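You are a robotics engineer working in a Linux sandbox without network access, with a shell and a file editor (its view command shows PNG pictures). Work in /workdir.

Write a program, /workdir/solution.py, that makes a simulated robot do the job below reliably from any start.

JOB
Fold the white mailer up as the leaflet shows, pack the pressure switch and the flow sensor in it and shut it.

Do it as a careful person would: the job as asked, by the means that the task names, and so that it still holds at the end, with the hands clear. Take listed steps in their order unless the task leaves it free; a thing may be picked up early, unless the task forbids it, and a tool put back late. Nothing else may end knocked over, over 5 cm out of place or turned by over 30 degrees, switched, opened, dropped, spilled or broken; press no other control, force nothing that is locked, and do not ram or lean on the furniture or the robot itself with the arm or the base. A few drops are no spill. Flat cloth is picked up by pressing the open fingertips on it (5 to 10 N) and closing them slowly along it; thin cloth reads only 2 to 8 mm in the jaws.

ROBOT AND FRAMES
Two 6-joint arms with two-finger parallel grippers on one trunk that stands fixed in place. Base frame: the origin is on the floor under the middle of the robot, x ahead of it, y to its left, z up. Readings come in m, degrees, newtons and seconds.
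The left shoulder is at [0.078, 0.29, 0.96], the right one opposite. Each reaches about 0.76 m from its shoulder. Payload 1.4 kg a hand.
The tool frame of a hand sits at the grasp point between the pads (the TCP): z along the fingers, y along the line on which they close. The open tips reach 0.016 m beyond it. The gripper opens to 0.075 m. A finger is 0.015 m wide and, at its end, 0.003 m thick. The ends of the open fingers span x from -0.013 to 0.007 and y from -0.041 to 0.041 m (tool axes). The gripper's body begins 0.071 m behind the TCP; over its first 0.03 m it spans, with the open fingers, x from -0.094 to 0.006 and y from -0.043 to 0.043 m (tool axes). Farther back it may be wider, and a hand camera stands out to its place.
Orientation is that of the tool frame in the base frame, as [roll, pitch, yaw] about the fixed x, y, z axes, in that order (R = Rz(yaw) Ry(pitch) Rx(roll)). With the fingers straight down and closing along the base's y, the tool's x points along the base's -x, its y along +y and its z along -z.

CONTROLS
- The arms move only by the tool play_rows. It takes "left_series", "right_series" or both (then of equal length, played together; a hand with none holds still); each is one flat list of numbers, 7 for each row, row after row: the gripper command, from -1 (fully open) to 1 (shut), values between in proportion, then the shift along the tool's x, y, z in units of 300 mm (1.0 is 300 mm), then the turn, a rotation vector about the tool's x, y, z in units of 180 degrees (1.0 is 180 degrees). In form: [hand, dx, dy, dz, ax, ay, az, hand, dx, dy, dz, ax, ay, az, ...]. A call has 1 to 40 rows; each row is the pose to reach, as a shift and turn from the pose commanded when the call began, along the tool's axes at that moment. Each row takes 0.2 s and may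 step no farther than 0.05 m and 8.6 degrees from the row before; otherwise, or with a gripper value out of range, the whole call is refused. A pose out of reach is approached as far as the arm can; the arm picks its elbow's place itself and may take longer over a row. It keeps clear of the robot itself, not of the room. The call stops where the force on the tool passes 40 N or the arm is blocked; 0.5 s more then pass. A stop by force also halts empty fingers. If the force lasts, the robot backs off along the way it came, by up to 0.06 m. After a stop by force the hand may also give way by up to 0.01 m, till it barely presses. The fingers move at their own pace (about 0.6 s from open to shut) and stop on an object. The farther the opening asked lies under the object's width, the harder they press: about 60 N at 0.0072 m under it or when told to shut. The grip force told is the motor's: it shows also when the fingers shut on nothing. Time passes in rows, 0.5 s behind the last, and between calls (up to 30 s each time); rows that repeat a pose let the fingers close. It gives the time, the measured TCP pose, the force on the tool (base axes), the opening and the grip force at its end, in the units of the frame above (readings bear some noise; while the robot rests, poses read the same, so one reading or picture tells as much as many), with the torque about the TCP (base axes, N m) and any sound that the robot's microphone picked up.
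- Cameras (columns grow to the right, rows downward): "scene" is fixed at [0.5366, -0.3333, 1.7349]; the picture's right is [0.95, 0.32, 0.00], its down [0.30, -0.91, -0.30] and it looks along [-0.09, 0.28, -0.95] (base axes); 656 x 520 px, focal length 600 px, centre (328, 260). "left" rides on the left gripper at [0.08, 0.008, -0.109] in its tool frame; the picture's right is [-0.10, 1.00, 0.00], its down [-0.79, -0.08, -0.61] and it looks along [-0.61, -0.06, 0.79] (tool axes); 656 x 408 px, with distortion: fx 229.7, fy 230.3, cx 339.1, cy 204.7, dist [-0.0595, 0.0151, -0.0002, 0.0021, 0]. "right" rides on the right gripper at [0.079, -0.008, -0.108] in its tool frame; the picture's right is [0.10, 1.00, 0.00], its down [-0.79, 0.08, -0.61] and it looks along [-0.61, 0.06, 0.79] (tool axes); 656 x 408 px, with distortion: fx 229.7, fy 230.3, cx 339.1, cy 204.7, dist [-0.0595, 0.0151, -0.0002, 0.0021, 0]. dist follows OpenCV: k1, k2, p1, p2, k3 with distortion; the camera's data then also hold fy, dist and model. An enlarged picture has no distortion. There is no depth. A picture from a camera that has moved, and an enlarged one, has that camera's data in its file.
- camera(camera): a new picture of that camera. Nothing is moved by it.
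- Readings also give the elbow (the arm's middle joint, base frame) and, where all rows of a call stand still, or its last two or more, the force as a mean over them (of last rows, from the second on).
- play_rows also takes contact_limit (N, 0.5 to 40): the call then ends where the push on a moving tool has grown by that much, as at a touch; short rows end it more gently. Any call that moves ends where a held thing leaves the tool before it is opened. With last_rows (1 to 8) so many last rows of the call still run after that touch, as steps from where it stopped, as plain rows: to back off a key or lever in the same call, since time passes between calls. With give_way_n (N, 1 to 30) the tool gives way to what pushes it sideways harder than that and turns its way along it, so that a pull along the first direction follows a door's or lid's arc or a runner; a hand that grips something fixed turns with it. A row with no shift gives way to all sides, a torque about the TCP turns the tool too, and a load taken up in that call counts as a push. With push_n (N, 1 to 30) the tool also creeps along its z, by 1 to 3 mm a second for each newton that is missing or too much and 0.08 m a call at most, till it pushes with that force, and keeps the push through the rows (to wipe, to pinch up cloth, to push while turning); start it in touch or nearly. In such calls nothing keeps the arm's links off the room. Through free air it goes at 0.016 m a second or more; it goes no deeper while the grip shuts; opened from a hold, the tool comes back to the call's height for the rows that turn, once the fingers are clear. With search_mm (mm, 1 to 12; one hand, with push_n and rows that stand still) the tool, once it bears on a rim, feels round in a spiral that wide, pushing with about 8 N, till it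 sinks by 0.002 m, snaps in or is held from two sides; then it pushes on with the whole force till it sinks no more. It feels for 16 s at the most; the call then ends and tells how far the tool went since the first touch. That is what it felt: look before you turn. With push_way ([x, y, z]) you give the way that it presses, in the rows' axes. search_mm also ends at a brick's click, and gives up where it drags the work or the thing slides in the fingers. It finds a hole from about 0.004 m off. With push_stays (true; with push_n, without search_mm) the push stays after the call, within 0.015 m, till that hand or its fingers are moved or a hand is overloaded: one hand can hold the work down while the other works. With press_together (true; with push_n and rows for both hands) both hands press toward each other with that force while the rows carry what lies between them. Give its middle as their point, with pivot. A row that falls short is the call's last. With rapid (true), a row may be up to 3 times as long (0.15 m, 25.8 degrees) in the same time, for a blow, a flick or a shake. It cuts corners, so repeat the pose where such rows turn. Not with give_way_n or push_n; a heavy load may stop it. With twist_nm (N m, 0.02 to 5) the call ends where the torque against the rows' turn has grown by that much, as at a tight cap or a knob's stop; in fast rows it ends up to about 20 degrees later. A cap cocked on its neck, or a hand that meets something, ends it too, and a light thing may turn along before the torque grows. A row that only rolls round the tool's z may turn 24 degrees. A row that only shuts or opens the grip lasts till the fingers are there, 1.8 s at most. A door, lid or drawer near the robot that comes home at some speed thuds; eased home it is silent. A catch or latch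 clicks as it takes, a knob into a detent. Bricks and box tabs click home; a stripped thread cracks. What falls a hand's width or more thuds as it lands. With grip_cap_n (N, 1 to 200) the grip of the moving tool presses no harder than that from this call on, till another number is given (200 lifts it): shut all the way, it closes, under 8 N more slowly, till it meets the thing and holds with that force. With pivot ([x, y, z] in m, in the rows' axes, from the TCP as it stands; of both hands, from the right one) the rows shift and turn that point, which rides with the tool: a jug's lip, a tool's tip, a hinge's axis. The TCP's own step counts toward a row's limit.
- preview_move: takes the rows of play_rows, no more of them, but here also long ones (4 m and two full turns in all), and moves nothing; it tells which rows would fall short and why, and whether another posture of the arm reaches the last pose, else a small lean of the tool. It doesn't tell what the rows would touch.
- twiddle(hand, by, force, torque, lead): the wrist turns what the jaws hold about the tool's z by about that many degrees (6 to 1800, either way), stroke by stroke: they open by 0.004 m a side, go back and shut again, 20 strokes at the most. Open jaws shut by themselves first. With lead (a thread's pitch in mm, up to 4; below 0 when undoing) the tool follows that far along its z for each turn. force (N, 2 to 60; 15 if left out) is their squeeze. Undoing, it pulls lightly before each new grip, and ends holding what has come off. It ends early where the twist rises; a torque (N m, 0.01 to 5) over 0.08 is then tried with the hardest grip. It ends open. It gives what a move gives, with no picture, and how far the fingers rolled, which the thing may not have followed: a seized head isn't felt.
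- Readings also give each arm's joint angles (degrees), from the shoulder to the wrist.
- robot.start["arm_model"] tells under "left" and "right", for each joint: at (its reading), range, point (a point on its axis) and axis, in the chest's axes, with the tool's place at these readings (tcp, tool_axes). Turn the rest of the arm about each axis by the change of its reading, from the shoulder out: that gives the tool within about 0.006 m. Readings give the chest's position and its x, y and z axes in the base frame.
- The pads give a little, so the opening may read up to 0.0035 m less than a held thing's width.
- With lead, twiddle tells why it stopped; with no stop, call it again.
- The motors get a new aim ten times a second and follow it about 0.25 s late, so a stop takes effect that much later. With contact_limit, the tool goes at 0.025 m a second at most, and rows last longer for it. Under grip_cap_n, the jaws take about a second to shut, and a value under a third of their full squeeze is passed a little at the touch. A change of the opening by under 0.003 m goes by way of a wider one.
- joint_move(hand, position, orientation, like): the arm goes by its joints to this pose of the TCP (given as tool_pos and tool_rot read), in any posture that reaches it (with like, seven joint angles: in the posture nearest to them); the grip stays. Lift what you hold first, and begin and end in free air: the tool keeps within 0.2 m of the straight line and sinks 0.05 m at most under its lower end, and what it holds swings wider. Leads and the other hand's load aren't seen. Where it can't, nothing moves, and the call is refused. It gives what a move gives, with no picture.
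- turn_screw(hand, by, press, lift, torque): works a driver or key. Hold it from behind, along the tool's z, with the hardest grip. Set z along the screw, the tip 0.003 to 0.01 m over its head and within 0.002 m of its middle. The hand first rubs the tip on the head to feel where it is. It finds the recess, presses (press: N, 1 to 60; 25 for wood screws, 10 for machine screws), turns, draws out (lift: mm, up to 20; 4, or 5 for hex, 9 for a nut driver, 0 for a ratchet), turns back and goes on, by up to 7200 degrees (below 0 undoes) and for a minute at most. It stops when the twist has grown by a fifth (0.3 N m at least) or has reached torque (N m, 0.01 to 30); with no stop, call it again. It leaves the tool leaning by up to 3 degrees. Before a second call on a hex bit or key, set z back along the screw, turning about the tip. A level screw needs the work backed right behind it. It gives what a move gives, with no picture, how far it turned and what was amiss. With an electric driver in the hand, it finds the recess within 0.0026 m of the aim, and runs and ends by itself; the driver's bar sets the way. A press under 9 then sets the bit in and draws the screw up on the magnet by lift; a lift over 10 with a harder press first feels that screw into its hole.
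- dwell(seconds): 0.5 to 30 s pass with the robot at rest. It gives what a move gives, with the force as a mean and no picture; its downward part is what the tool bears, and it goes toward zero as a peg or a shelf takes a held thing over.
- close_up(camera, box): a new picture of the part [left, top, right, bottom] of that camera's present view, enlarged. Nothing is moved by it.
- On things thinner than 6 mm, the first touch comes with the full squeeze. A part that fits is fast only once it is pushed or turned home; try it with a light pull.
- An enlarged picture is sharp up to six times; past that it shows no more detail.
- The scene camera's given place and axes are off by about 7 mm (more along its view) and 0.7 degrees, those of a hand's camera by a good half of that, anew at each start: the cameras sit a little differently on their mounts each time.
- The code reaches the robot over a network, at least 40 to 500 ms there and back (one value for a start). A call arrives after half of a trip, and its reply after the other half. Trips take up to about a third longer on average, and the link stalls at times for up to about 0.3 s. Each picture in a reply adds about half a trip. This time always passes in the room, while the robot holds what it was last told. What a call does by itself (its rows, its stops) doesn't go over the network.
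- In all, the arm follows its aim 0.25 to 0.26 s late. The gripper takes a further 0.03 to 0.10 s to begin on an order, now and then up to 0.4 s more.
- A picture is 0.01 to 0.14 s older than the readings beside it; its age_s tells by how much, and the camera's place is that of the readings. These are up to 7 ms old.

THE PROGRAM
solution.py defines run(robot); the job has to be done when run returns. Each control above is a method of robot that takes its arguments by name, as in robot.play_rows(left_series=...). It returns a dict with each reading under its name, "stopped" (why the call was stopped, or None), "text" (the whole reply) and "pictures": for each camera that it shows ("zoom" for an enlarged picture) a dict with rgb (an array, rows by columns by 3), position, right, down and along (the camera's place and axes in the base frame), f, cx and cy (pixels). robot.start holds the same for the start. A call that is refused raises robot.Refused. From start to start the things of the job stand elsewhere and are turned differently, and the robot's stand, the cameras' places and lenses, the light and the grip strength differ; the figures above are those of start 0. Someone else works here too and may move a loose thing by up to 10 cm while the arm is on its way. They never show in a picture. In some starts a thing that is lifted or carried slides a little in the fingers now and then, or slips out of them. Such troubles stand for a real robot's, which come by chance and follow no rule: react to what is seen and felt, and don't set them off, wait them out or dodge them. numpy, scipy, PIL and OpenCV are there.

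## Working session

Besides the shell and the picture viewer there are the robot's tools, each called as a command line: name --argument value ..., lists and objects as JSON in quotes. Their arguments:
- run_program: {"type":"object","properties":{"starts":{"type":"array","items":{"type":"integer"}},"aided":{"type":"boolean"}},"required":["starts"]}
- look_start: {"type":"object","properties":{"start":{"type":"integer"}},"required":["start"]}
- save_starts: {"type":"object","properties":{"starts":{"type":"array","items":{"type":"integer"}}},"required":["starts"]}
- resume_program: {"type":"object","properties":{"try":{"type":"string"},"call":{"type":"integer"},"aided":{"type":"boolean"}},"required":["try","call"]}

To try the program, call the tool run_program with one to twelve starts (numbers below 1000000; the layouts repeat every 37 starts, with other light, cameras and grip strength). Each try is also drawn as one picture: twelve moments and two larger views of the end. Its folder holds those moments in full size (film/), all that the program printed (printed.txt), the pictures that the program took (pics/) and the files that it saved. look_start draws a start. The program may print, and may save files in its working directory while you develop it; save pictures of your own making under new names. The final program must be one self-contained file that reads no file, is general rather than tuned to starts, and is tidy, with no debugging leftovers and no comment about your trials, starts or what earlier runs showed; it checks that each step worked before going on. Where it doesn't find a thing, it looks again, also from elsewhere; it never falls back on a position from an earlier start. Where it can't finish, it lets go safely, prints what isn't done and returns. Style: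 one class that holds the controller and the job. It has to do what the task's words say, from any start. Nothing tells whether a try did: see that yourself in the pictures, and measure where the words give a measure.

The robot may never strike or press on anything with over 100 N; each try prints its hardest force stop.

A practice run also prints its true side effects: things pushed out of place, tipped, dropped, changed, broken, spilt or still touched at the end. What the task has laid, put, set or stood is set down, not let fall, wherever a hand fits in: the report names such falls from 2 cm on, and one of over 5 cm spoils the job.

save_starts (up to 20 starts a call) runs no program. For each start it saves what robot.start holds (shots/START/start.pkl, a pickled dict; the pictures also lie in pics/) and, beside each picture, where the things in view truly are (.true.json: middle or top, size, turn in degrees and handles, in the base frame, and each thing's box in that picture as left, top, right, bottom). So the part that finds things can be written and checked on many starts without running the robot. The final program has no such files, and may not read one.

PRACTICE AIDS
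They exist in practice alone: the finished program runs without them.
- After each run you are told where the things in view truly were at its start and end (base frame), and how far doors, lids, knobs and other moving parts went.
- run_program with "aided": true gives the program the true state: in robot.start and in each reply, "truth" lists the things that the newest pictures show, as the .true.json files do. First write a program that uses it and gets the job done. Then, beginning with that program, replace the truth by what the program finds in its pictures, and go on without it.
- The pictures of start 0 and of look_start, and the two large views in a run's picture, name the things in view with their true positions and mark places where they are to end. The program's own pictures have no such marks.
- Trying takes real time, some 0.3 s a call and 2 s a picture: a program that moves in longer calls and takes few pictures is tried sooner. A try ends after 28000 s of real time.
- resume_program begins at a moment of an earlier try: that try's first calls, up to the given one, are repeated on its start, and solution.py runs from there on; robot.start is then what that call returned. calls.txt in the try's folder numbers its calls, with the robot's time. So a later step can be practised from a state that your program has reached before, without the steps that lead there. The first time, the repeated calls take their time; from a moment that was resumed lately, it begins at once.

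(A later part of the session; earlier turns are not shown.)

```bash
cd /workdir && cat src/f_class.py
```

```text
# ---------------------------------------------------------------- the controller and the job

Shot = namedtuple("Shot", "camera joints mount view flat pixel")


class Snag(Exception):
    """A step did not go as it should."""


def require(condition, trouble):
    if not condition:
        raise Snag(trouble)


def row_count(a, b, pace):
    """How many rows it takes to get gently from one move to another, by at most pace mm a row."""
    swing = np.abs(solve(a.side, a.hand) - solve(b.side, b.hand))[:5].max()
    return int(max(*np.divide(apart(a.hand, b.hand), (pace, 8.2)), norm(a.force - b.force) / 4.1, 2 * swing / pace)) + 1


def true_camera(camera, joints, mount, faults):
    if camera == SCENE:
        return mount @ nudge(faults)
    return true_hand(camera, joints, faults) @ mount @ nudge(faults[6:12])


class MailerPacker:
    """Drives both arms and does the job."""

    def __init__(self, robot):
        self.robot, self.reading = robot, robot.start
        self.orders = {side: self.read_hand(side) for side in HANDS}
        self.faults, self.moves = {}, {}
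        self.forget_faults()
        self.adrift, self.holders, self.lift = set(HANDS), set(), dict.fromkeys(HANDS, 0)
        self.shape, self.things, self.bench = {"x": 380, "y": 0, "yaw": 0}, {}, None
        self.clicks, self.pinch_at = 0, 6
        self.packed, self.lifted, self.last_pick = {}, set(), None
        self.chance = np.random.default_rng(0)

    # ------------------------------------------------------------ moving

    @property
    def place(self):
        return np.array([self.shape[key] for key in PLACE[:3]], float)

    @property
    def frame(self):
        return lying(*self.place)

    def angle(self, crease):
        return self.shape.get(crease, 0)

    def read_hand(self, side):
        rotation = Rotation.from_euler("xyz", self.reading[HANDS[side] + "_tool_rot"], degrees=True).as_matrix()
        return pose(1e3 * np.array(self.reading[HANDS[side] + "_tool_pos"]) - BENCH * Z, rotation) @ pose(TIP * Z)

    def hand(self, side):
        return true_hand(side, solve(side, self.read_hand(side)), self.faults[side])

    def forget_faults(self):
        self.faults = {camera: np.zeros(len(spread)) for camera, spread in FAULT_SPREAD.items()}
        self.moves = {side: Move(side, self.hand(side), self.opening(side)) for side in HANDS}

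    def opening(self, side):
        return 1e3 * self.reading[HANDS[side] + "_opening"]

    def laden(self, side):
        """Whether a hand has one of the items in its jaws."""
        return self.moves[side].opening == 0 and self.opening(side) > 14

    def balls(self, side):
        return hull(side, solve(side, self.hand(side)), self.opening(side))

    def hold(self, side):
        """A hand's last move, in the mailer's frame."""
        return placed(inv(self.frame), self.moves[side])

    def rest_as_read(self, side):
        """Rows count from the last pose ordered, which is not known after a stop; this orders the pose that the hand has got to."""
        hand, self.orders[side] = HANDS[side], self.read_hand(side)
        self.adrift.add(side)
        with contextlib.suppress(self.robot.Refused):
            self.reading = self.robot.joint_move(hand=hand, position=self.reading[hand + "_tool_pos"],
                                                 orientation=self.reading[hand + "_tool_rot"], like=self.reading[hand + "_joint angles"])
            if not self.reading["stopped"]:
                self.adrift.remove(side)

    def play(self, rows, grip):
        """Plays rows of {side: (pose as the motors read it, opening)}."""
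        for _ in range(len(rows) // 40 + 9):
            batch, series = rows[:40], {}
            for side in rows[0]:
                steps = inv(self.orders[side] @ pose(-TIP * Z)) @ np.array([row[side][0] for row in batch]) @ pose(-TIP * Z)
                jaws = np.clip([1 - 2 * row[side][1] / JAWS for row in batch], -1, 1)
                numbers = np.column_stack([jaws, steps[:, :3, 3] / 300, Rotation.from_matrix(steps[:, :3, :3]).as_rotvec() / np.pi])
                series[HANDS[side] + "_series"] = numbers.ravel().tolist()
            try:
                self.reading = self.robot.play_rows(**series, grip_cap_n=grip)
            except self.robot.Refused as refusal:
                raise Snag(f"a move was refused ({refusal})") from refusal
            self.clicks += "click" in str(self.reading.get("heard"))
            stopped, short = self.reading["stopped"] or "", re.findall(r"short by ([\d.]+) m and ([\d.]+) deg", self.reading["text"])
            harmless = not stopped or "left the tool" in stopped
            self.orders.update({side: order for side, (order, _) in batch[-1].items()})
            for side in (batch[0] if harmless else HANDS) if stopped or short else []:
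                self.rest_as_read(side)
            require(harmless, stopped)
            require(all(float(way) < 0.012 and float(angle) < 8 for way, angle in short), "an arm could not follow")
            last = int((re.findall(r"row (\d+)", stopped or self.reading["text"]) or [1])[0])
            done = np.clip(last, 1, len(batch)) - bool(stopped) if stopped or short else len(batch)
            rows = self.in_short_rows(rows[done:])
            if not rows:
                return
        raise Snag("a move was stopped again and again")

    def in_short_rows(self, rows):
        short, last = [], dict(self.orders)
        for row in rows:
            ends = {side: (last[side] @ pose(-TIP * Z), order @ pose(-TIP * Z)) for side, (order, _) in row.items()}
            count = int(max(max(np.divide(apart(*pair), (47, 8.4))) for pair in ends.values())) + 1
            parts = {side: between(*pair, np.arange(1, count + 1) / count) @ pose(TIP * Z) for side, pair in ends.items()}
            short += [{side: (parts[side][k], row[side][1]) for side in row} for k in range(count)]
            last.update({side: order for side, (order, _) in row.items()})
        return short

    def go(self, beats, pace=14, grip=200):
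        """Makes moves given in the world frame."""
        moves, rows = dict(self.moves), []
        sides = {move.side for beat in beats for move in moves_of(beat)}
        for beat in beats:
            before, moves = moves, {**moves, **{move.side: move for move in moves_of(beat)}}
            pairs = [(before[side], moves[side]) for side in sides]
            count = max(row_count(a, b, pace) for a, b in pairs)
            shares, orders = np.arange(1, count + 1) / count, {}
            for a, b in pairs:
                joints = true_joints(a.side, pose(self.lift[a.side] * Z) @ between(a.hand, b.hand, shares), self.faults[a.side])
                require((joints > JOINT_RANGE[:, 0] - (3, 3, -12, 3, 3, 3)).all() and (joints < JOINT_RANGE[:, 1] + 3).all(), "a place is out of reach")
                pushes = np.outer(1 - shares, np.r_[a.force, a.moment]) + np.outer(shares, np.r_[b.force, b.moment])
                orders[a.side] = chain(a.side, joints + strain(a.side, joints, pushes))[0]
            rows += [{side: (orders[side][k], moves[side].opening) for side in sides} for k in range(count)]
        try:
            self.play(self.in_short_rows(rows), grip)
        except Snag:
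            self.moves = {side: Move(side, self.hand(side), self.opening(side) * (self.opening(side) > 10)) for side in HANDS}
            raise
        self.moves = moves

    def bear(self, beats):
        """Makes moves that press on the bench, where the arms are stiff: after each, the force read corrects the hand's height."""
        done = 0
        for count, beat in enumerate(beats, 1):
            pressing = [move for move in beat if move.force[2] < -10]
            if pressing or count == len(beats):
                self.go(beats[done:count])
                done = count
            for move in pressing:
                excess = self.reading[HANDS[move.side] + "_ft_force"][2] + move.force[2] - 2
                self.lift[move.side] = np.clip(self.lift[move.side] + excess / 4, -5, 8)

    def perform(self, act, goal=None, feel=False, **manner):
        """Does an act on the mailer, which may take it to another place, and notes what becomes of it."""
        start, shape, beats = self.place, dict(self.shape), []
        for beat in act:
            if isinstance(beat, dict):
                shape.update(beat)
            elif isinstance(beat, float):
                shape.update(zip(PLACE, on_way(start, goal, beat)))
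            else:
                beats.append([placed(lying(*(shape[key] for key in PLACE[:3])), move) for move in moves_of(beat)])
        (self.bear if feel else self.go)(beats, **manner)
        self.shape = shape

    def travel(self, move):
        """Takes a hand through free air to a move given in the world frame, round all that is in the way; an item is carried low."""
        side, faults, self.lift[move.side] = move.side, self.faults[move.side], 0
        start, goal = (true_joints(side, m.hand, faults) for m in (self.moves[side], move))
        card, other, radii = cKDTree(card_points(self.shape)), self.balls(-side), BALL_RADII.copy()
        radii[0] += 38 * self.laden(side)

        def room(joints):
            balls = hull(side, solve(side, true_hand(side, joints, faults)), move.opening)
            near = np.minimum(card.query(balls, distance_upper_bound=70)[0], balls[..., 2]) - radii
            low = np.maximum(10, 35 - balls[:, 0, 2] / 10 * self.laden(side))
            return np.min([near.min(1), self.things_room(balls, radii), arms_room(balls, other), own_room(balls),
                           22 + 4 * joint_room(joints).min(1), low], 0)

        spread = self.chance.normal(size=(300, 6)) * self.chance.uniform(0.2, 1.5, (300, 1)) * (18, 14, 18, 22, 22, 10)
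        on_the_way = start + self.chance.random((300, 1)) * (goal - start)
        shifted = pose(self.chance.normal((0, 0, 50), 60, (300, 3))) @ chain(side, on_the_way)[0]
        detours = np.vstack([on_the_way + spread - (0, 8, 0, 0, 0, 0), solve(side, shifted)])
        corners, lack = route(start, goal, room, 22, np.array([1.5, 1.5, 2, 3, 4, 8]), detours)
        require(lack < 16, f"the {HANDS[side]} arm has no free way")
        hands = true_hand(side, np.vstack([line(a, b, 0.25) for a, b in zip(corners, corners[1:])]), faults)
        effort = np.cumsum(np.max(np.divide(apart(hands[:-1], hands[1:]), [[38], [7.3]]), 0))
        rows = np.searchsorted(effort, np.linspace(0, effort[-1], int(effort[-1]) + 2)[1:-1])
        openings = [max(move.opening, self.moves[side].opening)] * 2 + [move.opening] * len(rows)
        self.go([Move(side, hand, opening) for hand, opening in zip(hands[rows], openings)] + [move], pace=45)
        if side in self.adrift:
            self.rest_as_read(side)
            self.go([move])

    def begin(self, act, **manner):
        """Travels to an act's first move and does the rest of it."""
        self.travel(placed(self.frame, act[0]))
        if act[1:]:
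            self.perform(act[1:], **manner)

    def gather(self, moves):
        """Takes both free hands to their moves, given in the mailer's frame."""
        def room(move):
            return arms_room(hull(move.side, solve(move.side, move.hand), move.opening), self.balls(-move.side))

        first, second = sorted((placed(self.frame, move) for move in moves), key=room, reverse=True)
        if min(room(first), arms_room(*map(self.balls, HANDS))) < 15:
            self.park_both()
        self.travel(first)
        self.travel(second)

    def park(self, side):
        parked = true_hand(side, PARKED, self.faults[side])
        if apart(parked, self.moves[side].hand)[0] > 20:
            self.travel(Move(side, parked))

    def park_both(self):
        with contextlib.suppress(Snag):
            self.park(RIGHT)
        self.park(LEFT)
        self.park(RIGHT)

    # ------------------------------------------------------------ finding room

    def bench_room(self, points):
        """How far points lie inside the part of the bench that things were seen to lie on."""
        return -(points[..., :2] @ self.bench[:, :2].T + self.bench[:, 2]).max(-1)

    def things_room(self, points, radii=0):
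        return (np.min([body_room(points)] + [block_room(block, points) + 3 for block in self.things.values()], 0) - radii).min(-1)

    def mailer_room(self, frames, shape):
        on_bench = self.bench_room(carry(frames, PANELS["floor"].outline)).min(-1) + 25
        outline = np.maximum(outline_points(shape, 20), (-np.inf, -np.inf, 7))
        return np.minimum(self.things_room(carry(frames, outline)), on_bench)

    def leeway(self, act, goals, together=True):
        """For each goal of the mailer: an act's least leeway in joint ranges and clearances (1 is enough), and how cramped it is in all."""
        least, cramp, alive = np.full(len(goals), 9.0), np.zeros(len(goals)), np.arange(len(goals))

        def note(leeway, weight=1):
            least[alive] = np.minimum(least[alive], leeway)
            cramp[alive] += weight * np.exp(-2 * np.maximum(leeway, -30))

        def scenes():
            frames, done = frames_at(goals), {}
            for beat in act:
                if isinstance(beat, float):
                    frames, done = frames_at(on_way(self.place, goals, beat)), {}
                elif isinstance(beat, dict):
                    yield frames, beat
                elif any(m.side not in done or max(np.divide(apart(m.hand, done[m.side].hand), (15, 6))) > 1 for m in moves_of(beat)):
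                    done.update({move.side: move for move in moves_of(beat)})
                    yield frames, moves_of(beat)

        for frames, beat in scenes():
            for move in [] if isinstance(beat, dict) else beat:
                faults = self.faults[move.side]
                note(joint_room(solve(move.side, inv(shoulder_seat(faults)) @ frames[alive] @ move.hand) - faults[:6]).min(1) / 6)
                alive = alive[least[alive] >= min(-1.5, least[alive].max() - 1)]
        shape, arms = self.shape, {}
        for frames, beat in scenes():
            if isinstance(beat, dict):
                shape = {**shape, **beat}
                note(self.mailer_room(frames[alive], shape) / 12, 8 if shares_in(act) else 1)
                alive = alive[least[alive] >= min(-1.5, least[alive].max() - 1)]
        alive = alive[np.argsort(cramp[alive])[:2000]]
        alive = alive[::len(alive) // 700 + 1]
        for frames, beat in scenes():
            for move in [] if isinstance(beat, dict) else beat:
                arms[move.side] = hull(move.side, solve(move.side, frames[alive] @ move.hand), move.opening)
                note((self.things_room(arms[move.side], BALL_RADII) - 4) / 10)
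            if together and len(arms) == 2 and not isinstance(beat, dict):
                note((arms_room(arms[LEFT], arms[RIGHT]) - 4) / 10)
        return goals[alive], least[alive], cramp[alive]

    def hand_leeway(self, side, hands, item, mind_mailer):
        """A hand's leeway (1 is enough) at each of these poses on an item."""
        moves = picking(side, hands, 55)
        least = joint_room(true_joints(side, np.array([move.hand for move in moves[:3] + moves[-1:]]), self.faults[side])).min((0, 2)) / 6
        alive = np.flatnonzero(least > 0)
        balls = hull(side, solve(side, hands[alive]), moves[0].opening)
        rooms = [block_room(block, balls) for name, block in self.things.items() if name not in (item, TRAY)]
        rooms += [body_room(balls)] + mind_mailer * [cKDTree(card_points(self.shape)).query(balls, distance_upper_bound=70)[0]]
        below = np.minimum(balls[..., 2], block_room(self.things[TRAY], balls)) - BALL_RADII
        least[alive] = np.min([least[alive], (np.min(rooms, 0) - BALL_RADII).min(1) / 10, below[:, FINGERS:].min(1) / 8], 0)
        return least

    def fits_here(self, act):
        return self.leeway(act, self.place[None])[1][0]

    def station(self, act, places=STATIONS, together=True, drawback=lambda places: 0):
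        """The best goal for the mailer in an act, and the act's leeway with it. A way that the act takes it is bent round things."""
        def ranked(act, goals):
            goals, least, cramp = self.leeway(act, goals, together)
            way = np.diff([on_way(self.place, goals, share) for share in (0, 0.5, 1)], axis=0)
            order = np.argsort(cramp + drawback(goals) + norm(way * (1, 1, 2), axis=2).sum(0) / 1500)
            return goals[order], least[order]

        goals, least = ranked(act, places)
        if shares_in(act) and least[0] < 2:
            goals = np.pad(np.vstack([goals[:40:4], ranked(act[shares_in(act)[-1]:], places)[0][::12]]), ((0, 0), (0, 3)))
            for spread in (1, 0.6, 0.3):
                changes = spread * self.chance.normal(size=(4000 // len(goals), *goals.shape)) * (12, 12, 5, 45, 45, 18)
                goals, least = (column[:30] for column in ranked(act, np.vstack([goals, *(goals + changes)])))
        return goals[0], least[0]

    # ------------------------------------------------------------ looking

    def shot(self, camera, around=None):
        """A picture from a camera; given points, it is enlarged around them."""
        if around is None:
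            picture = self.robot.camera(camera=CAMERAS[camera])["pictures"][CAMERAS[camera]]
        else:
            scene = self.robot.start["pictures"]["scene"]
            whole = make_view(scene, camera_pose(scene) @ nudge(self.faults[SCENE]), None) if camera == SCENE else self.shot(camera).view
            at, size = pixels(whole, around), np.array(whole.tone.shape[::-1])
            half = size / 2 * np.clip(1.1 * (np.ptp(at, axis=0) / size).max() + 0.05, 0.2, 0.9)
            middle = np.clip((at.min(0) + at.max(0)) / 2, half, size - half)
            picture = self.robot.close_up(camera=CAMERAS[camera], box=np.r_[middle - half, middle + half].astype(int).tolist())["pictures"]["zoom"]
        joints, mount = None, camera_pose(picture)
        if camera != SCENE:
            joints, mount = solve(camera, self.read_hand(camera)), inv(self.read_hand(camera)) @ mount
        eye = true_camera(camera, joints, mount, self.faults[camera])
        balls = np.vstack([np.column_stack([self.balls(side), BALL_RADII]) for side in HANDS])
        return Shot(camera, joints, mount, make_view(picture, eye, balls[norm(balls[:, :3] - eye[:3, 3], axis=1) > 50]), None, None)

    def look(self, *sides, doubt=5, unsure=()):
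        """Looks where the mailer is and how its creases stand, with these hands' cameras and the scene's.

        The creases named in unsure are sought over their whole range.
        """
        views = [self.shot(side).view for side in sides] + [self.shot(SCENE, card_points(self.shape)).view]
        return self.make_out(views, doubt, unsure)

    def make_out(self, views, doubt, unsure):
        def spread(shape, doubt):
            return {"x": doubt, "y": doubt, "yaw": doubt / 2, "z": 1, **play_of(shape)}

        def gauged(sight):
            shape = dict(sight.shape)
            for name in unsure:
                angles = [shape.get(name, 0), *(range(0, 100, 2) if name in ("front", "back", "lid") else range(0, 130, 4))]
                shape[name] = max(angles, key=lambda angle: (matches(sight.views, {**shape, name: angle}, 3)[0] - 0.5).sum())
            return fit(sight.views, shape, spread(shape, 3))

        sight = gauged(fit(views, self.shape, spread(self.shape, doubt)))
        for view in views[:-1] + [None] if sight.agreement < 0.68 else []:
            found = find_mailer(view or self.shot(SCENE).view, self.shape, play_of(self.shape), 150).shape
            sight = max(sight, gauged(fit(views, found, spread(found, 4))), key=lambda s: s.count * s.agreement)
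        require(sight.agreement > 0.55, "the mailer could not be made out")
        before = self.place
        self.shape = {**sight.shape, "z": 0, "yaw": before[2] + wrap(sight.shape["yaw"] - before[2])}
        return norm((self.place - before) * (1, 1, 1.5))

    def vantage(self, side, target):
        """A steep view of a point from a place that the hand can well get to."""
        moves = [viewpoint(side, target, outward(side, target) + heading, lean, distance)
                 for lean, distance, heading in itertools.product(range(15, 70, 10), (380, 460, 560), (0, -25, 25))]
        return moves[np.argmax(np.minimum(self.view_leeway(side, moves), 1))]

    def view_leeway(self, side, moves):
        joints = solve(side, np.array([move.hand for move in moves]))
        balls = hull(side, joints)
        room = np.minimum(self.things_room(balls, BALL_RADII), arms_room(balls, self.balls(-side)))
        return np.min([joint_room(joints).min(1) / 4, room / 45, own_room(balls) / 35], 0)

    def calibration_views(self, side):
        """Views of the blank from postures as unlike each other as may be."""
        moves = []
        for heading, lean, distance, roll, x, y in self.chance.uniform((-45, 0, 270, -65, -25, 15), (45, 60, 360, 65, 25, 65), (600, 6)):
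            target = carry(self.frame, (x, y, 0))
            moves.append(viewpoint(side, target, outward(side, target) + heading, lean, distance, roll))
        joints = solve(side, np.array([move.hand for move in moves]))
        good = np.flatnonzero(self.view_leeway(side, moves) > 1)
        require(len(good) > 8, "there is no room to look at the blank")
        chosen = [good[norm(joints[good] - joints[good].mean(0), axis=1).argmin()]]
        while len(chosen) < 8:
            chosen.append(good[norm((joints[good, None] - joints[chosen]) * (1, 1, 1, 1, 1, 0.6), axis=2).min(1).argmax()])
        return [moves[k] for k in chosen[:1] + sorted(chosen[1:], key=lambda k: joints[k, 5])]

    def calibrate(self, shots):
        """Finds the faults of arms and cameras, and the blank's place, that make all shots of the flat blank agree; tells whether there are such."""
        spread = np.concatenate(list(FAULT_SPREAD.values()))

        def unpack(numbers):
            return dict(zip(FAULT_SPREAD, np.split(numbers[3:] * spread, (15, 30))))

        def misses(numbers):
            faults, blank = unpack(numbers), lying(*numbers[:3])
            eyes = [true_camera(s.camera, s.joints, s.mount, faults[s.camera]) for s in shots]
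            return [pixels(s.view._replace(pose=eye), carry(blank, s.flat)) - s.pixel for s, eye in zip(shots, eyes)]

        first = np.r_[self.place, np.concatenate(list(self.faults.values())) / spread]
        best = least_squares(lambda numbers: np.r_[0.7 * np.vstack(misses(numbers)).ravel(), numbers[3:]], first, loss="soft_l1", f_scale=2).x
        agree = np.abs(best[3:]).max() < 4.5 and all(np.median(norm(miss, axis=1)) < 3 for miss in misses(best))
        if agree:
            self.faults, self.shape = unpack(best), dict(zip(PLACE, best[:3]))
        return agree

    def blank_in(self, shot, reach, swing=180):
        """A shot with the blank's edges marked in it, as a list of one; or an empty list."""
        lean = 0.7 if shot.camera == SCENE else 3.5
        sight = find_mailer(shot.view, self.shape, {"z": 12, "tip": lean, "roll": lean}, reach, swing)
        sight = fit([shot.view], sight.shape, {"x": 4, "y": 4, "yaw": 2, "z": 6, "tip": lean / 2, "roll": lean / 2})
        edges = visible_edges(shot.view, sight.shape)
        seen = np.flatnonzero(matches([shot.view], sight.shape)[0] > 0.5)[::12]
        return [shot._replace(flat=edges.flat[seen], pixel=edges.pixel[seen])] if sight.agreement > 0.7 and sight.count > 120 else []

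    def survey(self):
        """Finds the blank and what stands around it, and measures the arms and cameras against the blank."""
        self.forget_faults()
        self.park_both()
        shots = self.blank_in(self.shot(SCENE), 360)
        for side in [] if shots else HANDS:
            self.travel(viewpoint(side, np.array([400., 0, 0]), 40 * side, 30, 480))
            shots += self.blank_in(self.shot(side), 360)
            self.park(side)
        require(shots, "the mailer was not found")
        self.shape = fit_blank(shots[0])
        self.find_surroundings()
        shots = self.blank_in(self.shot(SCENE, card_points(self.shape)), 60, 24) or shots
        for side in HANDS:
            for move in self.calibration_views(side):
                with contextlib.suppress(Snag):
                    self.travel(move)
                    more = shots + self.blank_in(self.shot(side), 100, 24)
                    shots = more if self.calibrate(more) else shots
            self.park(side)
            require(sum(shot.camera == side for shot in shots) >= 5, f"the {HANDS[side]} camera did not make the blank out")
        require(self.look() < 4, "the pictures of the blank do not agree")
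        self.find_surroundings()

    def find_surroundings(self):
        self.things.pop(TRAY, None)
        found = {}
        for camera in (SCENE, RIGHT, LEFT):
            if camera != SCENE:
                self.travel(viewpoint(camera, np.array([560., 60, 0]), 30 * camera, 45, 560))
            view = self.shot(camera).view
            found = {LEAFLET: found.get(LEAFLET) or find_leaflet(view, self.place[:2]),
                     TRAY: found.get(TRAY) or find_block(view, TRAY, self.place, 700, 0)}
            self.things.update({name: block for name, block in found.items() if block})
            if camera != SCENE:
                self.park(camera)
            if all(found.values()):
                break
        require(all(found.values()), "the tray or the leaflet was not found")
        tray, leaflet = (carry(found[name].frame, CORNERS * found[name].size) for name in (TRAY, LEAFLET))
        self.bench = ConvexHull(np.vstack([card_points(self.shape), tray, leaflet])[:, :2]).equations
        view = self.shot(SCENE, tray).view
        self.things.update({item: block for item in ITEMS for block in [find_block(view, item, tray.mean(0), 150)] if block})
```

```bash
cd /workdir && cat src/d_acts.py
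```

```text
# ---------------------------------------------------------------- what the hands do, in the mailer's frame
# An act is a list of beats. A beat is one hand's move, or a tuple of moves that both hands make together,
# or a dict of the angles that creases have come to, or the share of its way that the mailer is taken by the moves that follow.

Move = namedtuple("Move", "side hand opening force moment", defaults=(0, 0 * Z, 0 * Z))


def moves_of(beat):
    return [beat] if isinstance(beat, Move) else list(beat)


def shares_in(act):
    return [number for number, beat in enumerate(act) if isinstance(beat, float)]


def placed(frame, move):
    return Move(move.side, frame @ move.hand, move.opening, frame[:3, :3] @ move.force, frame[:3, :3] @ move.moment)


def led(move, motion=np.eye(4), press=0):
    """A hold carried along with a motion, pressing down with so many newtons."""
    return Move(move.side, motion @ move.hand, move.opening, -press * Z)


def backed(move, distance, opening):
    return Move(move.side, move.hand @ pose(-distance * Z), opening)


def braced(hold, pusher, press):
    """A hold that sets itself against most of the other hand's level push."""
    force = -0.7 * pusher.force * (1, 1, 0)
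    return hold._replace(force=force - press * Z, moment=np.cross((pusher.hand - hold.hand)[:3, 3], force))


def taking(hold, distance=75, opening=38):
    """Open jaws come on to the card and shut; close to the bench they open less."""
    opening = np.clip(2 * (hold.hand[2, 3] - 9) / (abs(hold.hand[2, 1]) + 0.01), 22, opening)
    return [backed(hold, distance, opening), backed(hold, 0, opening), backed(hold, 0, 0)]


def leaving(hold, distance=75, opening=32):
    return taking(hold, distance, opening)[::-1]


def in_panel(name, shape, spot, along, camera_side, ahead=0):
    """A hand that lies in a panel's plane, so that its jaws close on the card."""
    return folded(name, shape) @ aim((*spot, CARD / 2 + ahead), (*along, 0), (*camera_side, 0))


def off_panel(name, shape, spot, behind):
    """A point behind a panel, on the side that ends up outside."""
    return carry(folded(name, shape), (*spot, CARD / 2 - behind))


def refold(name, shape, **angles):
    """The motion of a panel when some creases change to these angles."""
    return folded(name, {**shape, **angles}) @ inv(folded(name, shape))


def viewpoint(side, target, heading, lean, distance, roll=0):
    """A shut hand whose camera looks at a point, past the fingers."""
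    ray = leaning(heading, lean)
    eye = aim(target - distance * ray, ray, leaning(heading, lean - 90)) @ turn(Z, roll) @ turn(Y, 17)
    return Move(side, eye @ pose((-80, 0, 125)))


def outward(side, point):
    """The heading from a shoulder to a point."""
    return atan(point[1] + side * SHOULDER_Y, point[0] - SHOULDER_X)


def reach_to(side, point):
    return norm(point[:2] - (SHOULDER_X, -side * SHOULDER_Y))


SPOTS = np.array([(-115, 0), (115, 0), (0, -20), (0, 165), (-170, 0), (170, 0), (-55, 130), (55, 130)])


def sliding(start, goal, spots):
    """Two fingertips press on the flat blank and drag it from one place to another."""
    def fingers(share, height, press=0, drag=0):
        here, onward = frames_at(start + np.outer((share, share + 0.01), goal - start))
        moves = []
        for side, spot in zip(HANDS, spots):
            tip, next_tip = (carry(frame, (*spot, CARD + height)) for frame in (here, onward))
            heading, reach = outward(side, tip), reach_to(side, tip)
            hand = aim(tip, leaning(heading, np.interp(reach, (180, 300, 420, 620), (-14, 0, 6, 42))), leaning(heading, -90))
            moves.append(placed(inv(here), Move(side, hand, 0, drag * unit(next_tip - tip) - press * Z)))
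        return [float(share), tuple(moves)]

    drag = [beat for share in (*np.linspace(0, 1, 9), 1) for beat in fingers(share, 0, 13, 7)]
    return fingers(0, 45) + fingers(0, 4) + fingers(0, 0) + fingers(0, 0, 13) + drag + fingers(1, 0, 13) + fingers(1, 1) + fingers(1, 80)


def prying(tilt, opening, press, height=CARD, shut=False):
    """The left hand stands with one finger on the floor; the other one is at the front wall's edge."""
    inner = pose((-35, -44 + 0.4 * (opening - 63), height)) @ turn(X, -tilt) @ aim(0 * Z, -Z, -X)
    return Move(LEFT, inner @ pose(-(opening / 2 + 2) * Y), 0 if shut else opening, -press * Z)


PRY_DOWN = [prying(-3, 72, 0, 50), prying(-3, 72, 0, 8), prying(-3, 72, 13), prying(-3, 63, 13), prying(-3, 63, 18), prying(-3, 63, 18)]
PRY_UP = [prying(-3, 63, 22, shut=True)] + [prying(tilt, 63, 22, shut=True) for tilt in (1, 5, 10, 15, 19)]
PRY_OFF = [prying(19, 75, 8), prying(19, 75, 0), prying(19, 75, 0, 60)]


def front_pusher(angle, radius=44, behind=5, force=0, lean=55):
    tip = off_panel("front", {"front": angle}, (30, -51.5 - radius), behind)
    return Move(RIGHT, aim(tip, leaning(105, lean), -X), 0, force * np.array([0, sin(angle), cos(angle)]))


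UNDER_FRONT = [front_pusher(18, 88), front_pusher(0, 70, -4, lean=50), front_pusher(0, 44, -4, lean=51), front_pusher(22, 42)]


def pinning(spot, heading, press):
    """The left hand comes down and presses on the card."""
    def finger(height, press=0):
        return Move(LEFT, aim((*spot, CARD + 3) - height * leaning(heading, 22), leaning(heading, 30), -X), 0, -press * Z)

    return [finger(70), finger(25), finger(4), finger(0), finger(0, 3), finger(0, 12), finger(0, press), finger(0, press)]


def floor_raised(angle):
    return turn(X, -angle, PANELS["back"].hinge)


def floor_lifter(angle):
    move = front_pusher(14, np.interp(angle, (15, 55), (42, 30)), 4)
    return move._replace(hand=pose(carry(floor_raised(angle), move.hand[:3, 3]), move.hand[:3, :3]))


PIN_BACK, PIN_FLOOR = pinning((0, 92), -50, 12), pinning((22, 20), 0, 18)
RAISE_FLOOR = [beat for angle in (5, 15, 25, 40, 55, 70, 82, 92, 92, 75, 60, 45, 30, 18, 8)
               for beat in ({"back": angle, "tip": -angle}, floor_lifter(angle))] + [{"back": 38, "tip": 0, "front": 30}]
LAY_FLOOR = [led(PIN_FLOOR[-1], pose(carry(floor_raised(angle), (0, 20, 7)) - (0, 20, CARD + 2))) for angle in (90, 65, 45, 30, 15, 0)] + PIN_FLOOR[-5:]
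RAISE_FRONT = [(pusher, PIN_FLOOR[-1]._replace(force=PIN_FLOOR[-1].force - pusher.force * Y)) for angle in (*np.linspace(30, 136, 8), 144, 149, 149)
               for pusher in [front_pusher(angle, force=np.interp(angle, (30, 55, 85), (0, 2, 3)))]]
OFF_FRONT = [(front_pusher(120), PIN_FLOOR[-1])] + [front_pusher(angle) for angle in (100, 80, 60)] + [front_pusher(60, 80, 15), {"front": 71}]
FIRST_FOLDS = [{}] + PRY_DOWN + UNDER_FRONT[:2] + PRY_UP + UNDER_FRONT[2:] + PRY_OFF + PIN_BACK + RAISE_FLOOR + LAY_FLOOR + RAISE_FRONT + OFF_FRONT


def front_hold(side, shape):
    return Move(side, in_panel("front", shape, (side * 45, -81.5), (0, 1), (-1, 0)))


def slant_front_hold(side, shape):
    return Move(side, in_panel("front", shape, (side * 42, -80), (-side * sin(28), cos(28)), (side, 0)))


def lid_hold(side, shape):
    return Move(side, in_panel("lid", shape, (side * 56, 160), (-side * cos(35), -sin(35)), (0, -1)))


def tuck_hold(side, shape):
    return Move(side, in_panel("tuck", shape, (side * 40, 228), (-side * cos(12), -sin(12)), (0, -1)))


def ear_hold(side, shape):
    return Move(side, in_panel(("back ear", side), shape, (side * 99, 87), (-side * cos(40), -sin(40)), (0, -1)))


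def wall_hold(side, _):
    return Move(side, aim((side * 80, 3, 37), leaning(90, 55), -Y))


def raising_back(angle):
    """Folds the back wall far over by its left ear, taking the mailer along to where the arm can do so."""
    def hold(back, press):
        return led(ear_hold(LEFT, {"back": back}), press=press)

    act = []
    for share in np.linspace(0, 1, 11)[1:]:
        back = angle + share * (100 - angle)
        act += [share, {"back": back}, hold(back, 2)]
    return act + [hold(back, 3) for back in (115, 130, 144, 144, 125, 105, 78)] + [{"back": 70}]


def carrying(hold):
    return [beat for share in np.linspace(0, 1, 13)[1:] for beat in (share, {}, led(hold))]


def steadying(side, back):
    """The hand on the lid stands the back wall at an angle and presses down along it."""
    return lid_hold(side, {"back": back})._replace(force=-8 * np.array([0, cos(back), sin(back)]) - 0.05 * (back - 70) * Y)


def standing_back(side, back):
    """The hand first raises the wall by bending the lid, so that the mailer doesn't skid away under the pressure."""
    bent, steady = lid_hold(side, {"back": back, "lid": 12}), steadying(side, back)
    return [bent, bent, bent._replace(force=steady.force), steady, {"back": back, "lid": 0}]


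def folding_back_ear(side, shape):
    """A finger pushes a back ear far round."""
    def finger(angle, radius=None, behind=6, up=0):
        tip = off_panel(ear, {**shape, ear: angle}, (side * (80 + (radius or 27 + angle / 10)), 75.5), behind) + up * Z
        slant = turn(X, np.interp(angle, (0, 60), (24, 10))) @ turn(Z, -side * angle / 10)
        return Move(side, pose(tip) @ slant @ aim(0 * Z, leaning(90 + 90 * side, 48), side * X))

    ear = ("back ear", side)
    return ([finger(0, 75, 20, 30), finger(0, 65, 20), finger(0, 30, 20)] + [finger(a) for a in (0, 20, 40, 60, 80, 100, 120, 135, 150, 150)]
            + [finger(a, 40, 9) for a in (120, 90, 60)] + [finger(50, 70, 20, 10), {ear: 72}])


def folding_front_ear(side, shape):
    """A finger sweeps a front ear round, and the jaws press it flat on its wall, so that it springs back to a right angle."""
    def jaws(u, ahead, opening=0, height=24):
        return Move(side, in_panel("front", shape, (side * u, -51.5 - height), (-side * sin(46), cos(46)), (side, 0), ahead - opening / 2), opening)

    def sweep(angle, push=0):
        radius = np.interp(angle, (60, 120), (36, 31))
        ahead = (radius + 2 * push) * sin(angle) - 4 * cos(angle)
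        force = folded("front", shape)[:3, :3] @ (-side * sin(angle), 0, max(0, cos(angle)))
        return jaws(80 + radius * cos(angle) + 3 * sin(angle), ahead, max(0, ahead + 12))._replace(force=push * force)

    return ([jaws(140, 40, 0, 38), jaws(148, -21, 0, 34), jaws(116, -20, 0, 28)]
            + [sweep(angle, np.interp(angle, (0, 20, 120, 160), (0, 2, 2, 0))) for angle in range(0, 161, 20)]
            + [jaws(55, 7, 20)] + [jaws(56, 1.5)] * 3 + [sweep(angle) for angle in range(160, 59, -20)]
            + [jaws(115, 40, 50, 35), jaws(125, 20, 0, 75), {("front ear", side): 88}])


def ear_jaws(side, u, v, height, opening=0):
    """Jaws that reach over the front wall and straddle both ears of a side, the outer finger at u."""
    return Move(side, aim((side * (u - opening / 2), v, height), leaning(90, np.interp(height, (12, 28), (43, 56))), -Y), opening)


def gathering_ears(side):
    """The outer finger sweeps the back ear in, and the other hand stands the back wall upright."""
    jaws = [ear_jaws(side, *numbers) for numbers in ((107, -20, 100, 50), (107, 6, 62, 50), (107, 18, 34, 50), (84, 18, 30, 32))]
    return jaws + [steadying(-side, 96), ear_jaws(side, 82, 14, 20, 22), ear_jaws(side, 81, 10, 13, 8), {"back": 92}]


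def pinching_ears(side, v):
    """The jaws shut on both ears, their tips at v; the other hand then bends the lid out of the side panels' way."""
    pinch = ear_jaws(side, 79, v, 13)
    return ([ear_jaws(side, 81, v, 13, 8)] * 3 + [pinch] * 3 + [led(pinch, press=3)]
            + [lid_hold(-side, {"back": 92, "lid": lid}) for lid in (0, -12, -24, -24, -10)]
            + [{"back": 92, "lid": -9, ("front ear", side): 92, ("back ear", side): 92, ("back ear", -side): 88}])


def wall_jaws(side, u, height, lean, opening=0, force=(0, 0)):
    """The inner finger's tip at a place in the side wall's section; the hand leans outward."""
    middle = (side * (u + opening / 2 * cos(lean)), -3, height - opening / 2 * sin(lean))
    return Move(side, pose(middle) @ turn(Y, side * lean) @ aim(0 * Z, leaning(90, 30), -Y), opening, np.array([side * force[0], 0, force[1]]))


def under_side(side, hold):
    """The holding hand rolls the mailer so that the other one gets under the side panel."""
    rolled = led(hold, turn(Y, -9 * side, (-83 * side, 0, 0)))
    return [wall_jaws(side, 215, 60, 55), led(hold), (rolled, wall_jaws(side, 215, 30, 55)), wall_jaws(side, 212, 12, 55),
            wall_jaws(side, 178, 12, 55), wall_jaws(side, 178, 30, 55), led(hold), hold]


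def raising_side(side, angles=(25, 35, 45, 55, 65, 75, 82, 88), lever=1.0):
    radii = lever * np.interp(angles, (20, 60), (97, 90))
    return [wall_jaws(side, 83.3 + r * cos(a), 1.5 + r * sin(a), 55, 0, (-sin(a) / lever, cos(a) / lever)) for a, r in zip(angles, radii)]


def creasing_side(side, hold):
    """Raises a side panel and lets it spring back halfway, where it keeps the ears in."""
    return (under_side(side, hold) + raising_side(side) + raising_side(side, (100, 112, 112, 90, 70, 50))
            + [wall_jaws(side, 190, 100, 55), {("outer", side): 52, ("top", side): 5, ("inner", side): 5}])


def rolling(side, shape):
    """Stands a side panel upright, by its outer wall if it has been rolled before.

    One finger then rolls the inner wall over the ears while the other one stays outside the outer wall, clear of its upper edge.
    """
    def jaws(angle):
        u, height = 80 - 33 * sin(angle) + 4.85 * cos(angle), 56.6 + 33 * cos(angle) + 4.85 * sin(angle)
        lean = np.interp(angle, (0, 45, 90, 135, 170), (55, 50, 30, 10, 0))
        opening = (np.interp(angle, (10, 45, 90, 120, 170), (106, 93, 88.5, 88, 85.5)) - u) / cos(lean)
        return wall_jaws(side, u, height, lean, opening, min(angle / 12, 2.5) * np.array([-max(cos(angle), 0), -sin(angle)]))

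    if shape["top", side] + shape["inner", side] < 40:
        act = [wall_jaws(side, 180, 48, 55)] + raising_side(side)[1:] + [jaws(angle) for angle in (10, 10, 10, 20, 30)]
    else:
        act = ([wall_jaws(side, 160, 22, 55)] + raising_side(side, (25, 35, 45, 55, 65, 75, 83), 0.48)
               + [wall_jaws(side, u, height, 55, 30) for u, height in ((88, 50), (88, 50), (92, 60), (84, 68))] + [wall_jaws(side, 72, 80, 53, 45)])
    return [wall_jaws(side, 200, 90, 55)] + act + [jaws(angle) for angle in range(45, 151, 15)]


def clamping(side):
    """The jaws close on the double wall while they rise, so that the tab gets over the floor."""
    return [wall_jaws(side, *numbers) for numbers in ((66, 29, 2, 20), (71, 33, 4, 10), (80, 37, 6), (80, 37, 6), (80, 34, 0))]


def squaring_front(side, angle):
    """The jaws turn the front wall from that angle till its ears stand on the floor."""
    return [led(slant_front_hold(side, {"front": a}), press=8) for a in (*np.linspace(angle, 95, 6), 95)] + [{"front": 92, ("front ear", side): 88}]


def easing_walls(ear_pinch):
    """Front and back wall lean a little inward when their ears stand on the floor; both hands set them upright."""
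    pinch = led(ear_pinch, refold("back", {"back": 92.7}, back=88))
    front = led(slant_front_hold(-pinch.side, {"front": 88}), press=8)
    return [(pinch, front)] * 3 + [{"front": 88, "back": 88}]


def locking(side, press):
    """The jaws press down on the double wall; once they slip, they drag its tab into the slot."""
    return [wall_jaws(side, 80, 33, 0, 0, (0, -press))] * 2


def off_side(side):
    return [wall_jaws(side, 65, 30, 0, 30)] * 2 + [led(wall_jaws(side, 65, 90, 0, 30), pose(-30 * Y))]


Grasp = namedtuple("Grasp", "hand lean short opening awkward")


def all_grasps():
    """The hand's poses on an item, in the item's frame, from the handiest to the most awkward."""
    leans = (*range(-10, 41, 7), 43, 47, 50)
    end, skew, lean, cant, short = np.array(list(itertools.product((0, 180), range(-35, 36, 5), leans, range(-15, 16, 5), (0, 6, 12, 18))), float).T
    hands = turn(Z, skew) @ turn(X, cant) @ turn(Y, -lean) @ aim(0 * Z, -Z, -X)
    tips = hands[:, :3, 2] * (10, 10, 0) + np.outer(-short, X) + np.outer(2 + 5 * sin(lean) + np.abs(cant) / 4, Z)
    awkward = (skew / 12) ** 2 + (cant / 8) ** 2 + ((lean - 32) / 20) ** 2 + short / 5
    return Grasp(*(column[np.argsort(awkward)] for column in (turn(Z, end) @ pose(tips) @ hands, lean, short, 57 + np.abs(skew) / 2, awkward)))


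GRASPS = all_grasps()
BAYS = (-26, 26)


def picking(side, hand, opening):
    """A hand comes down on an item, takes it and lifts it; backward, this sets it down."""
    over = Move(side, pose(25 * Z) @ hand, opening)
    return [led(backed(over, 40, opening), pose(10 * Z)), over, Move(side, hand, opening)] + [Move(side, hand)] * 6 + [Move(side, pose(45 * Z) @ hand)]


def drawing(side, start, way):
    """A finger, which reaches farther than the jaws can grasp, presses on an item and draws it along."""
    def finger(point, height, press=0, drag=0):
        heading = outward(side, point)
        return Move(side, aim(point + height * Z, leaning(heading, 55), leaning(heading + 90 * side, 90)), 0, drag * unit(way) - press * Z)

    goal = start + way
    return [finger(start, 50), finger(start, 10), finger(start, 0, 4), finger(start, 0, 5, 4), finger(goal, 0, 5, 4), finger(goal, 0, 3),
            finger(goal, 10), finger(goal, 50)]


def stowing(side, u, grasp=Grasp(*(column[0] for column in GRASPS)), width=32):
    """A hand sets an item down in the mailer, lengthwise from front to back; one that hangs askew turns flat in the jaws."""
    def jaws(height, opening=0, press=0):
        return Move(side, aim((u, 8 - 0.8 * grasp.short, height), leaning(90, np.clip(grasp.lean, 30, 42 - grasp.short / 2)), -Y), opening, -press * Z)

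    return ([led(jaws(105), pose(-15 * Y)), jaws(80), jaws(18), jaws(9), jaws(9, 0, 4), jaws(9, 0, 4), jaws(9, 0, 1)]
            + [jaws(9, width + 10)] * 3 + [led(jaws(95, width + 10), pose(-5 * Y))])


def swinging_tuck(shape):
    """The right hand takes the tuck from the side and turns it over, while the left one holds the lid."""
    def pinch(angle):
        return tuck_hold(RIGHT, {**shape, "tuck": angle})

    begun = shape.get("tuck", 0)
    return (taking(pinch(begun), 70, 38) + [led(lid_hold(LEFT, shape), press=6)] + [pinch(a) for a in (*np.linspace(begun, 104, 8), 90, 75, 60)]
            + leaving(pinch(53), 70, 30) + [{"tuck": 53}])


def wing_jaws(side, shape, u, ahead, opening=0, v=None):
    """The pushing finger's tip at u, so far ahead of the lid; the other finger is behind it."""
    spot = (side * u, v or 144 + (u - 53) * 0.3)
    return Move(side, in_panel("lid", shape, spot, (-side * cos(24), -sin(24)), (0, -1), ahead - opening / 2), opening)


def swinging_wing(side, shape, hold):
    """The jaws take a wing and swing it round its crease."""
    def pinch(angle):
        return Move(side, in_panel(("wing", side), {**shape, ("wing", side): angle}, (side * 92, 146), (-side * cos(24), -sin(24)), (0, -1)))

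    begun = shape.get(("wing", side), 0)
    return (taking(pinch(begun), 75, 38) + [led(hold, press=4)] + [pinch(a) for a in (*np.linspace(begun, 90, 7), 75, 60)]
            + leaving(pinch(48), 50, 22) + [{("wing", side): 47}])


def wing_sweep(side, shape):
    """A finger sweeps the wing on, and the jaws end up pressing it flat on the lid."""
    def jaws(a):
        reach = np.interp(shape["lid"], (15, 45), (30, 18)) * sin(a)
        move = wing_jaws(side, shape, 72 + (30 if a < 90 else 26) * cos(a), reach - 4 * cos(a), reach + 24, np.interp(a, (90, 160), (149, 143)))
        return move._replace(force=-2 * side * (a > 80) * sin(a) * X)

    return ([wing_jaws(side, shape, 135, 30, 36, 170), wing_jaws(side, shape, 118, 17, 42, 160)] + [jaws(a) for a in range(40, 161, 20)]
            + [wing_jaws(side, shape, 51, 7, 24)] + [wing_hold(side, shape)] * 3)


def flattening_wing(side, shape, hold):
    moves = wing_sweep(side, shape)
    return (moves[:2] + [(move, braced(hold, move, 6)) for move in moves[2:-4]] + [moves[-4]] + [(move, led(hold)) for move in moves[-3:]]
            + [{("wing", side): 172}])


def flattening_wings(shape):
    """Both wings are swept at once, so that the mailer stays in its place without being held."""
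    return list(zip(*(wing_sweep(side, shape) for side in HANDS))) + [{("wing", side): 172 for side in HANDS}]


def wing_hold(side, shape):
    return wing_jaws(side, shape, 53, 1.5)


def tilting_lid(shape):
    """Both hands bring the lid forward, and the back wall with it, till the roots of the wings are between the side walls."""
    ends = (shape["back"], shape["lid"]), (91, max(41, shape["lid"]))
    stages = [{"back": back, "lid": lid} for back, lid in np.linspace(*ends, 4)[1:]]
    return [beat for stage in stages for beat in (stage, tuple(wing_hold(side, {**shape, **stage}) for side in HANDS))]


def off_wing(side, shape):
    return [wing_jaws(side, shape, *numbers) for numbers in ((53, 1.5), (55, 9, 18), (62, 14, 26), (80, 14, 26, 160), (125, 10, 26, 185))] + [{("wing", side): 95}]


TUCK_U = 17  # Beside the front wall's thumb notch.


def astride(front_finger, lean, opening, force):
    """The right hand with one finger ahead of the other, the front one at a point."""
    hand = pose(front_finger) @ turn(X, lean) @ aim(opening / 2 * Y, leaning(180, 20), X)
    return Move(RIGHT, hand, opening, np.array(force, float))


def tuck_jaws(shape, lean, gap, force=(0, 0, 0), behind=0):
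    """One finger on the outside of the tuck, the other one that gap behind the lid."""
    front = off_panel("tuck", shape, (TUCK_U, 242), CARD / 2 + behind)
    normal = folded("lid", shape)[:3, 2]
    span = (off_panel("lid", shape, (0, 150), CARD / 2) - front) @ normal / (turn(X, lean)[:3, 1] @ normal)
    return astride(front, lean, min(72, max(0, span) + gap), force)


def folding_tuck(hold, shape):
    def jaws(a):
        force = np.interp(a, (60, 105), (1, 4)) * np.array([0, -cos(0.85 * a + 42), -sin(0.85 * a + 42)])
        return tuck_jaws({**shape, "tuck": a}, 20, np.interp(a, (50, 80), (8, 0)), force)

    begun = np.clip(shape["tuck"], 0, 45)
    start = tuck_jaws({**shape, "tuck": begun - 3}, 20, 16, behind=6)
    return [backed(start, 40, start.opening), start] + [(jaws(a), braced(hold, jaws(a), 3)) for a in np.linspace(begun, 105, 6)] + [{"tuck": 108}]


def lowering_lid(hold, shape):
    """Both hands swing the lid down till the tuck's edge is inside the front wall."""
    jaws = {lid: tuck_jaws({**shape, "lid": lid, "tuck": 113}, 20 + 0.6 * (lid - 43), 3, (0, 3, -2)) for lid in (43, 50, 57, 63, 68)}
    return [(move, braced(led(hold, refold("lid", shape, lid=lid)), move, 2)) for lid, move in jaws.items()] + [{"lid": 68}]


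def shutting(hold, shape):
    """The right hand's back finger takes the lid over and presses it home; its front finger then sets the front wall upright."""
    def finger(lid, press, lean=5, opening=55):
        tip = off_panel("lid", {**shape, "lid": lid}, (TUCK_U, 174.6), CARD / 2)
        return astride(tip - opening * turn(X, lean)[:3, 1], lean, opening, -press * Z)

    def drawn(distance, rise):
        return led(backed(hold, distance, 18), pose(-rise * folded("lid", shape)[:3, 2]))

    return ([(finger(69, 4, 30, 44), led(hold)), finger(69, 4, 15, 50), finger(69, 4), drawn(0, 5), drawn(10, 6), drawn(50, 10), drawn(70, 20)]
            + [finger(78, 5), finger(85, 6), finger(90, 8), finger(92, 12), finger(92, 12), finger(92, 10, 18, 58)] + [finger(92, 10, 18, 37)] * 3
            + [finger(92, 6, 18, 58), finger(88, 0, 18, 58), finger(45, 0, 18, 58), led(finger(45, 0, 18, 58), pose((95, 0, 25)))]
            + [{"lid": 91, "tuck": 90, ("wing", LEFT): 95, ("wing", RIGHT): 95}])
```

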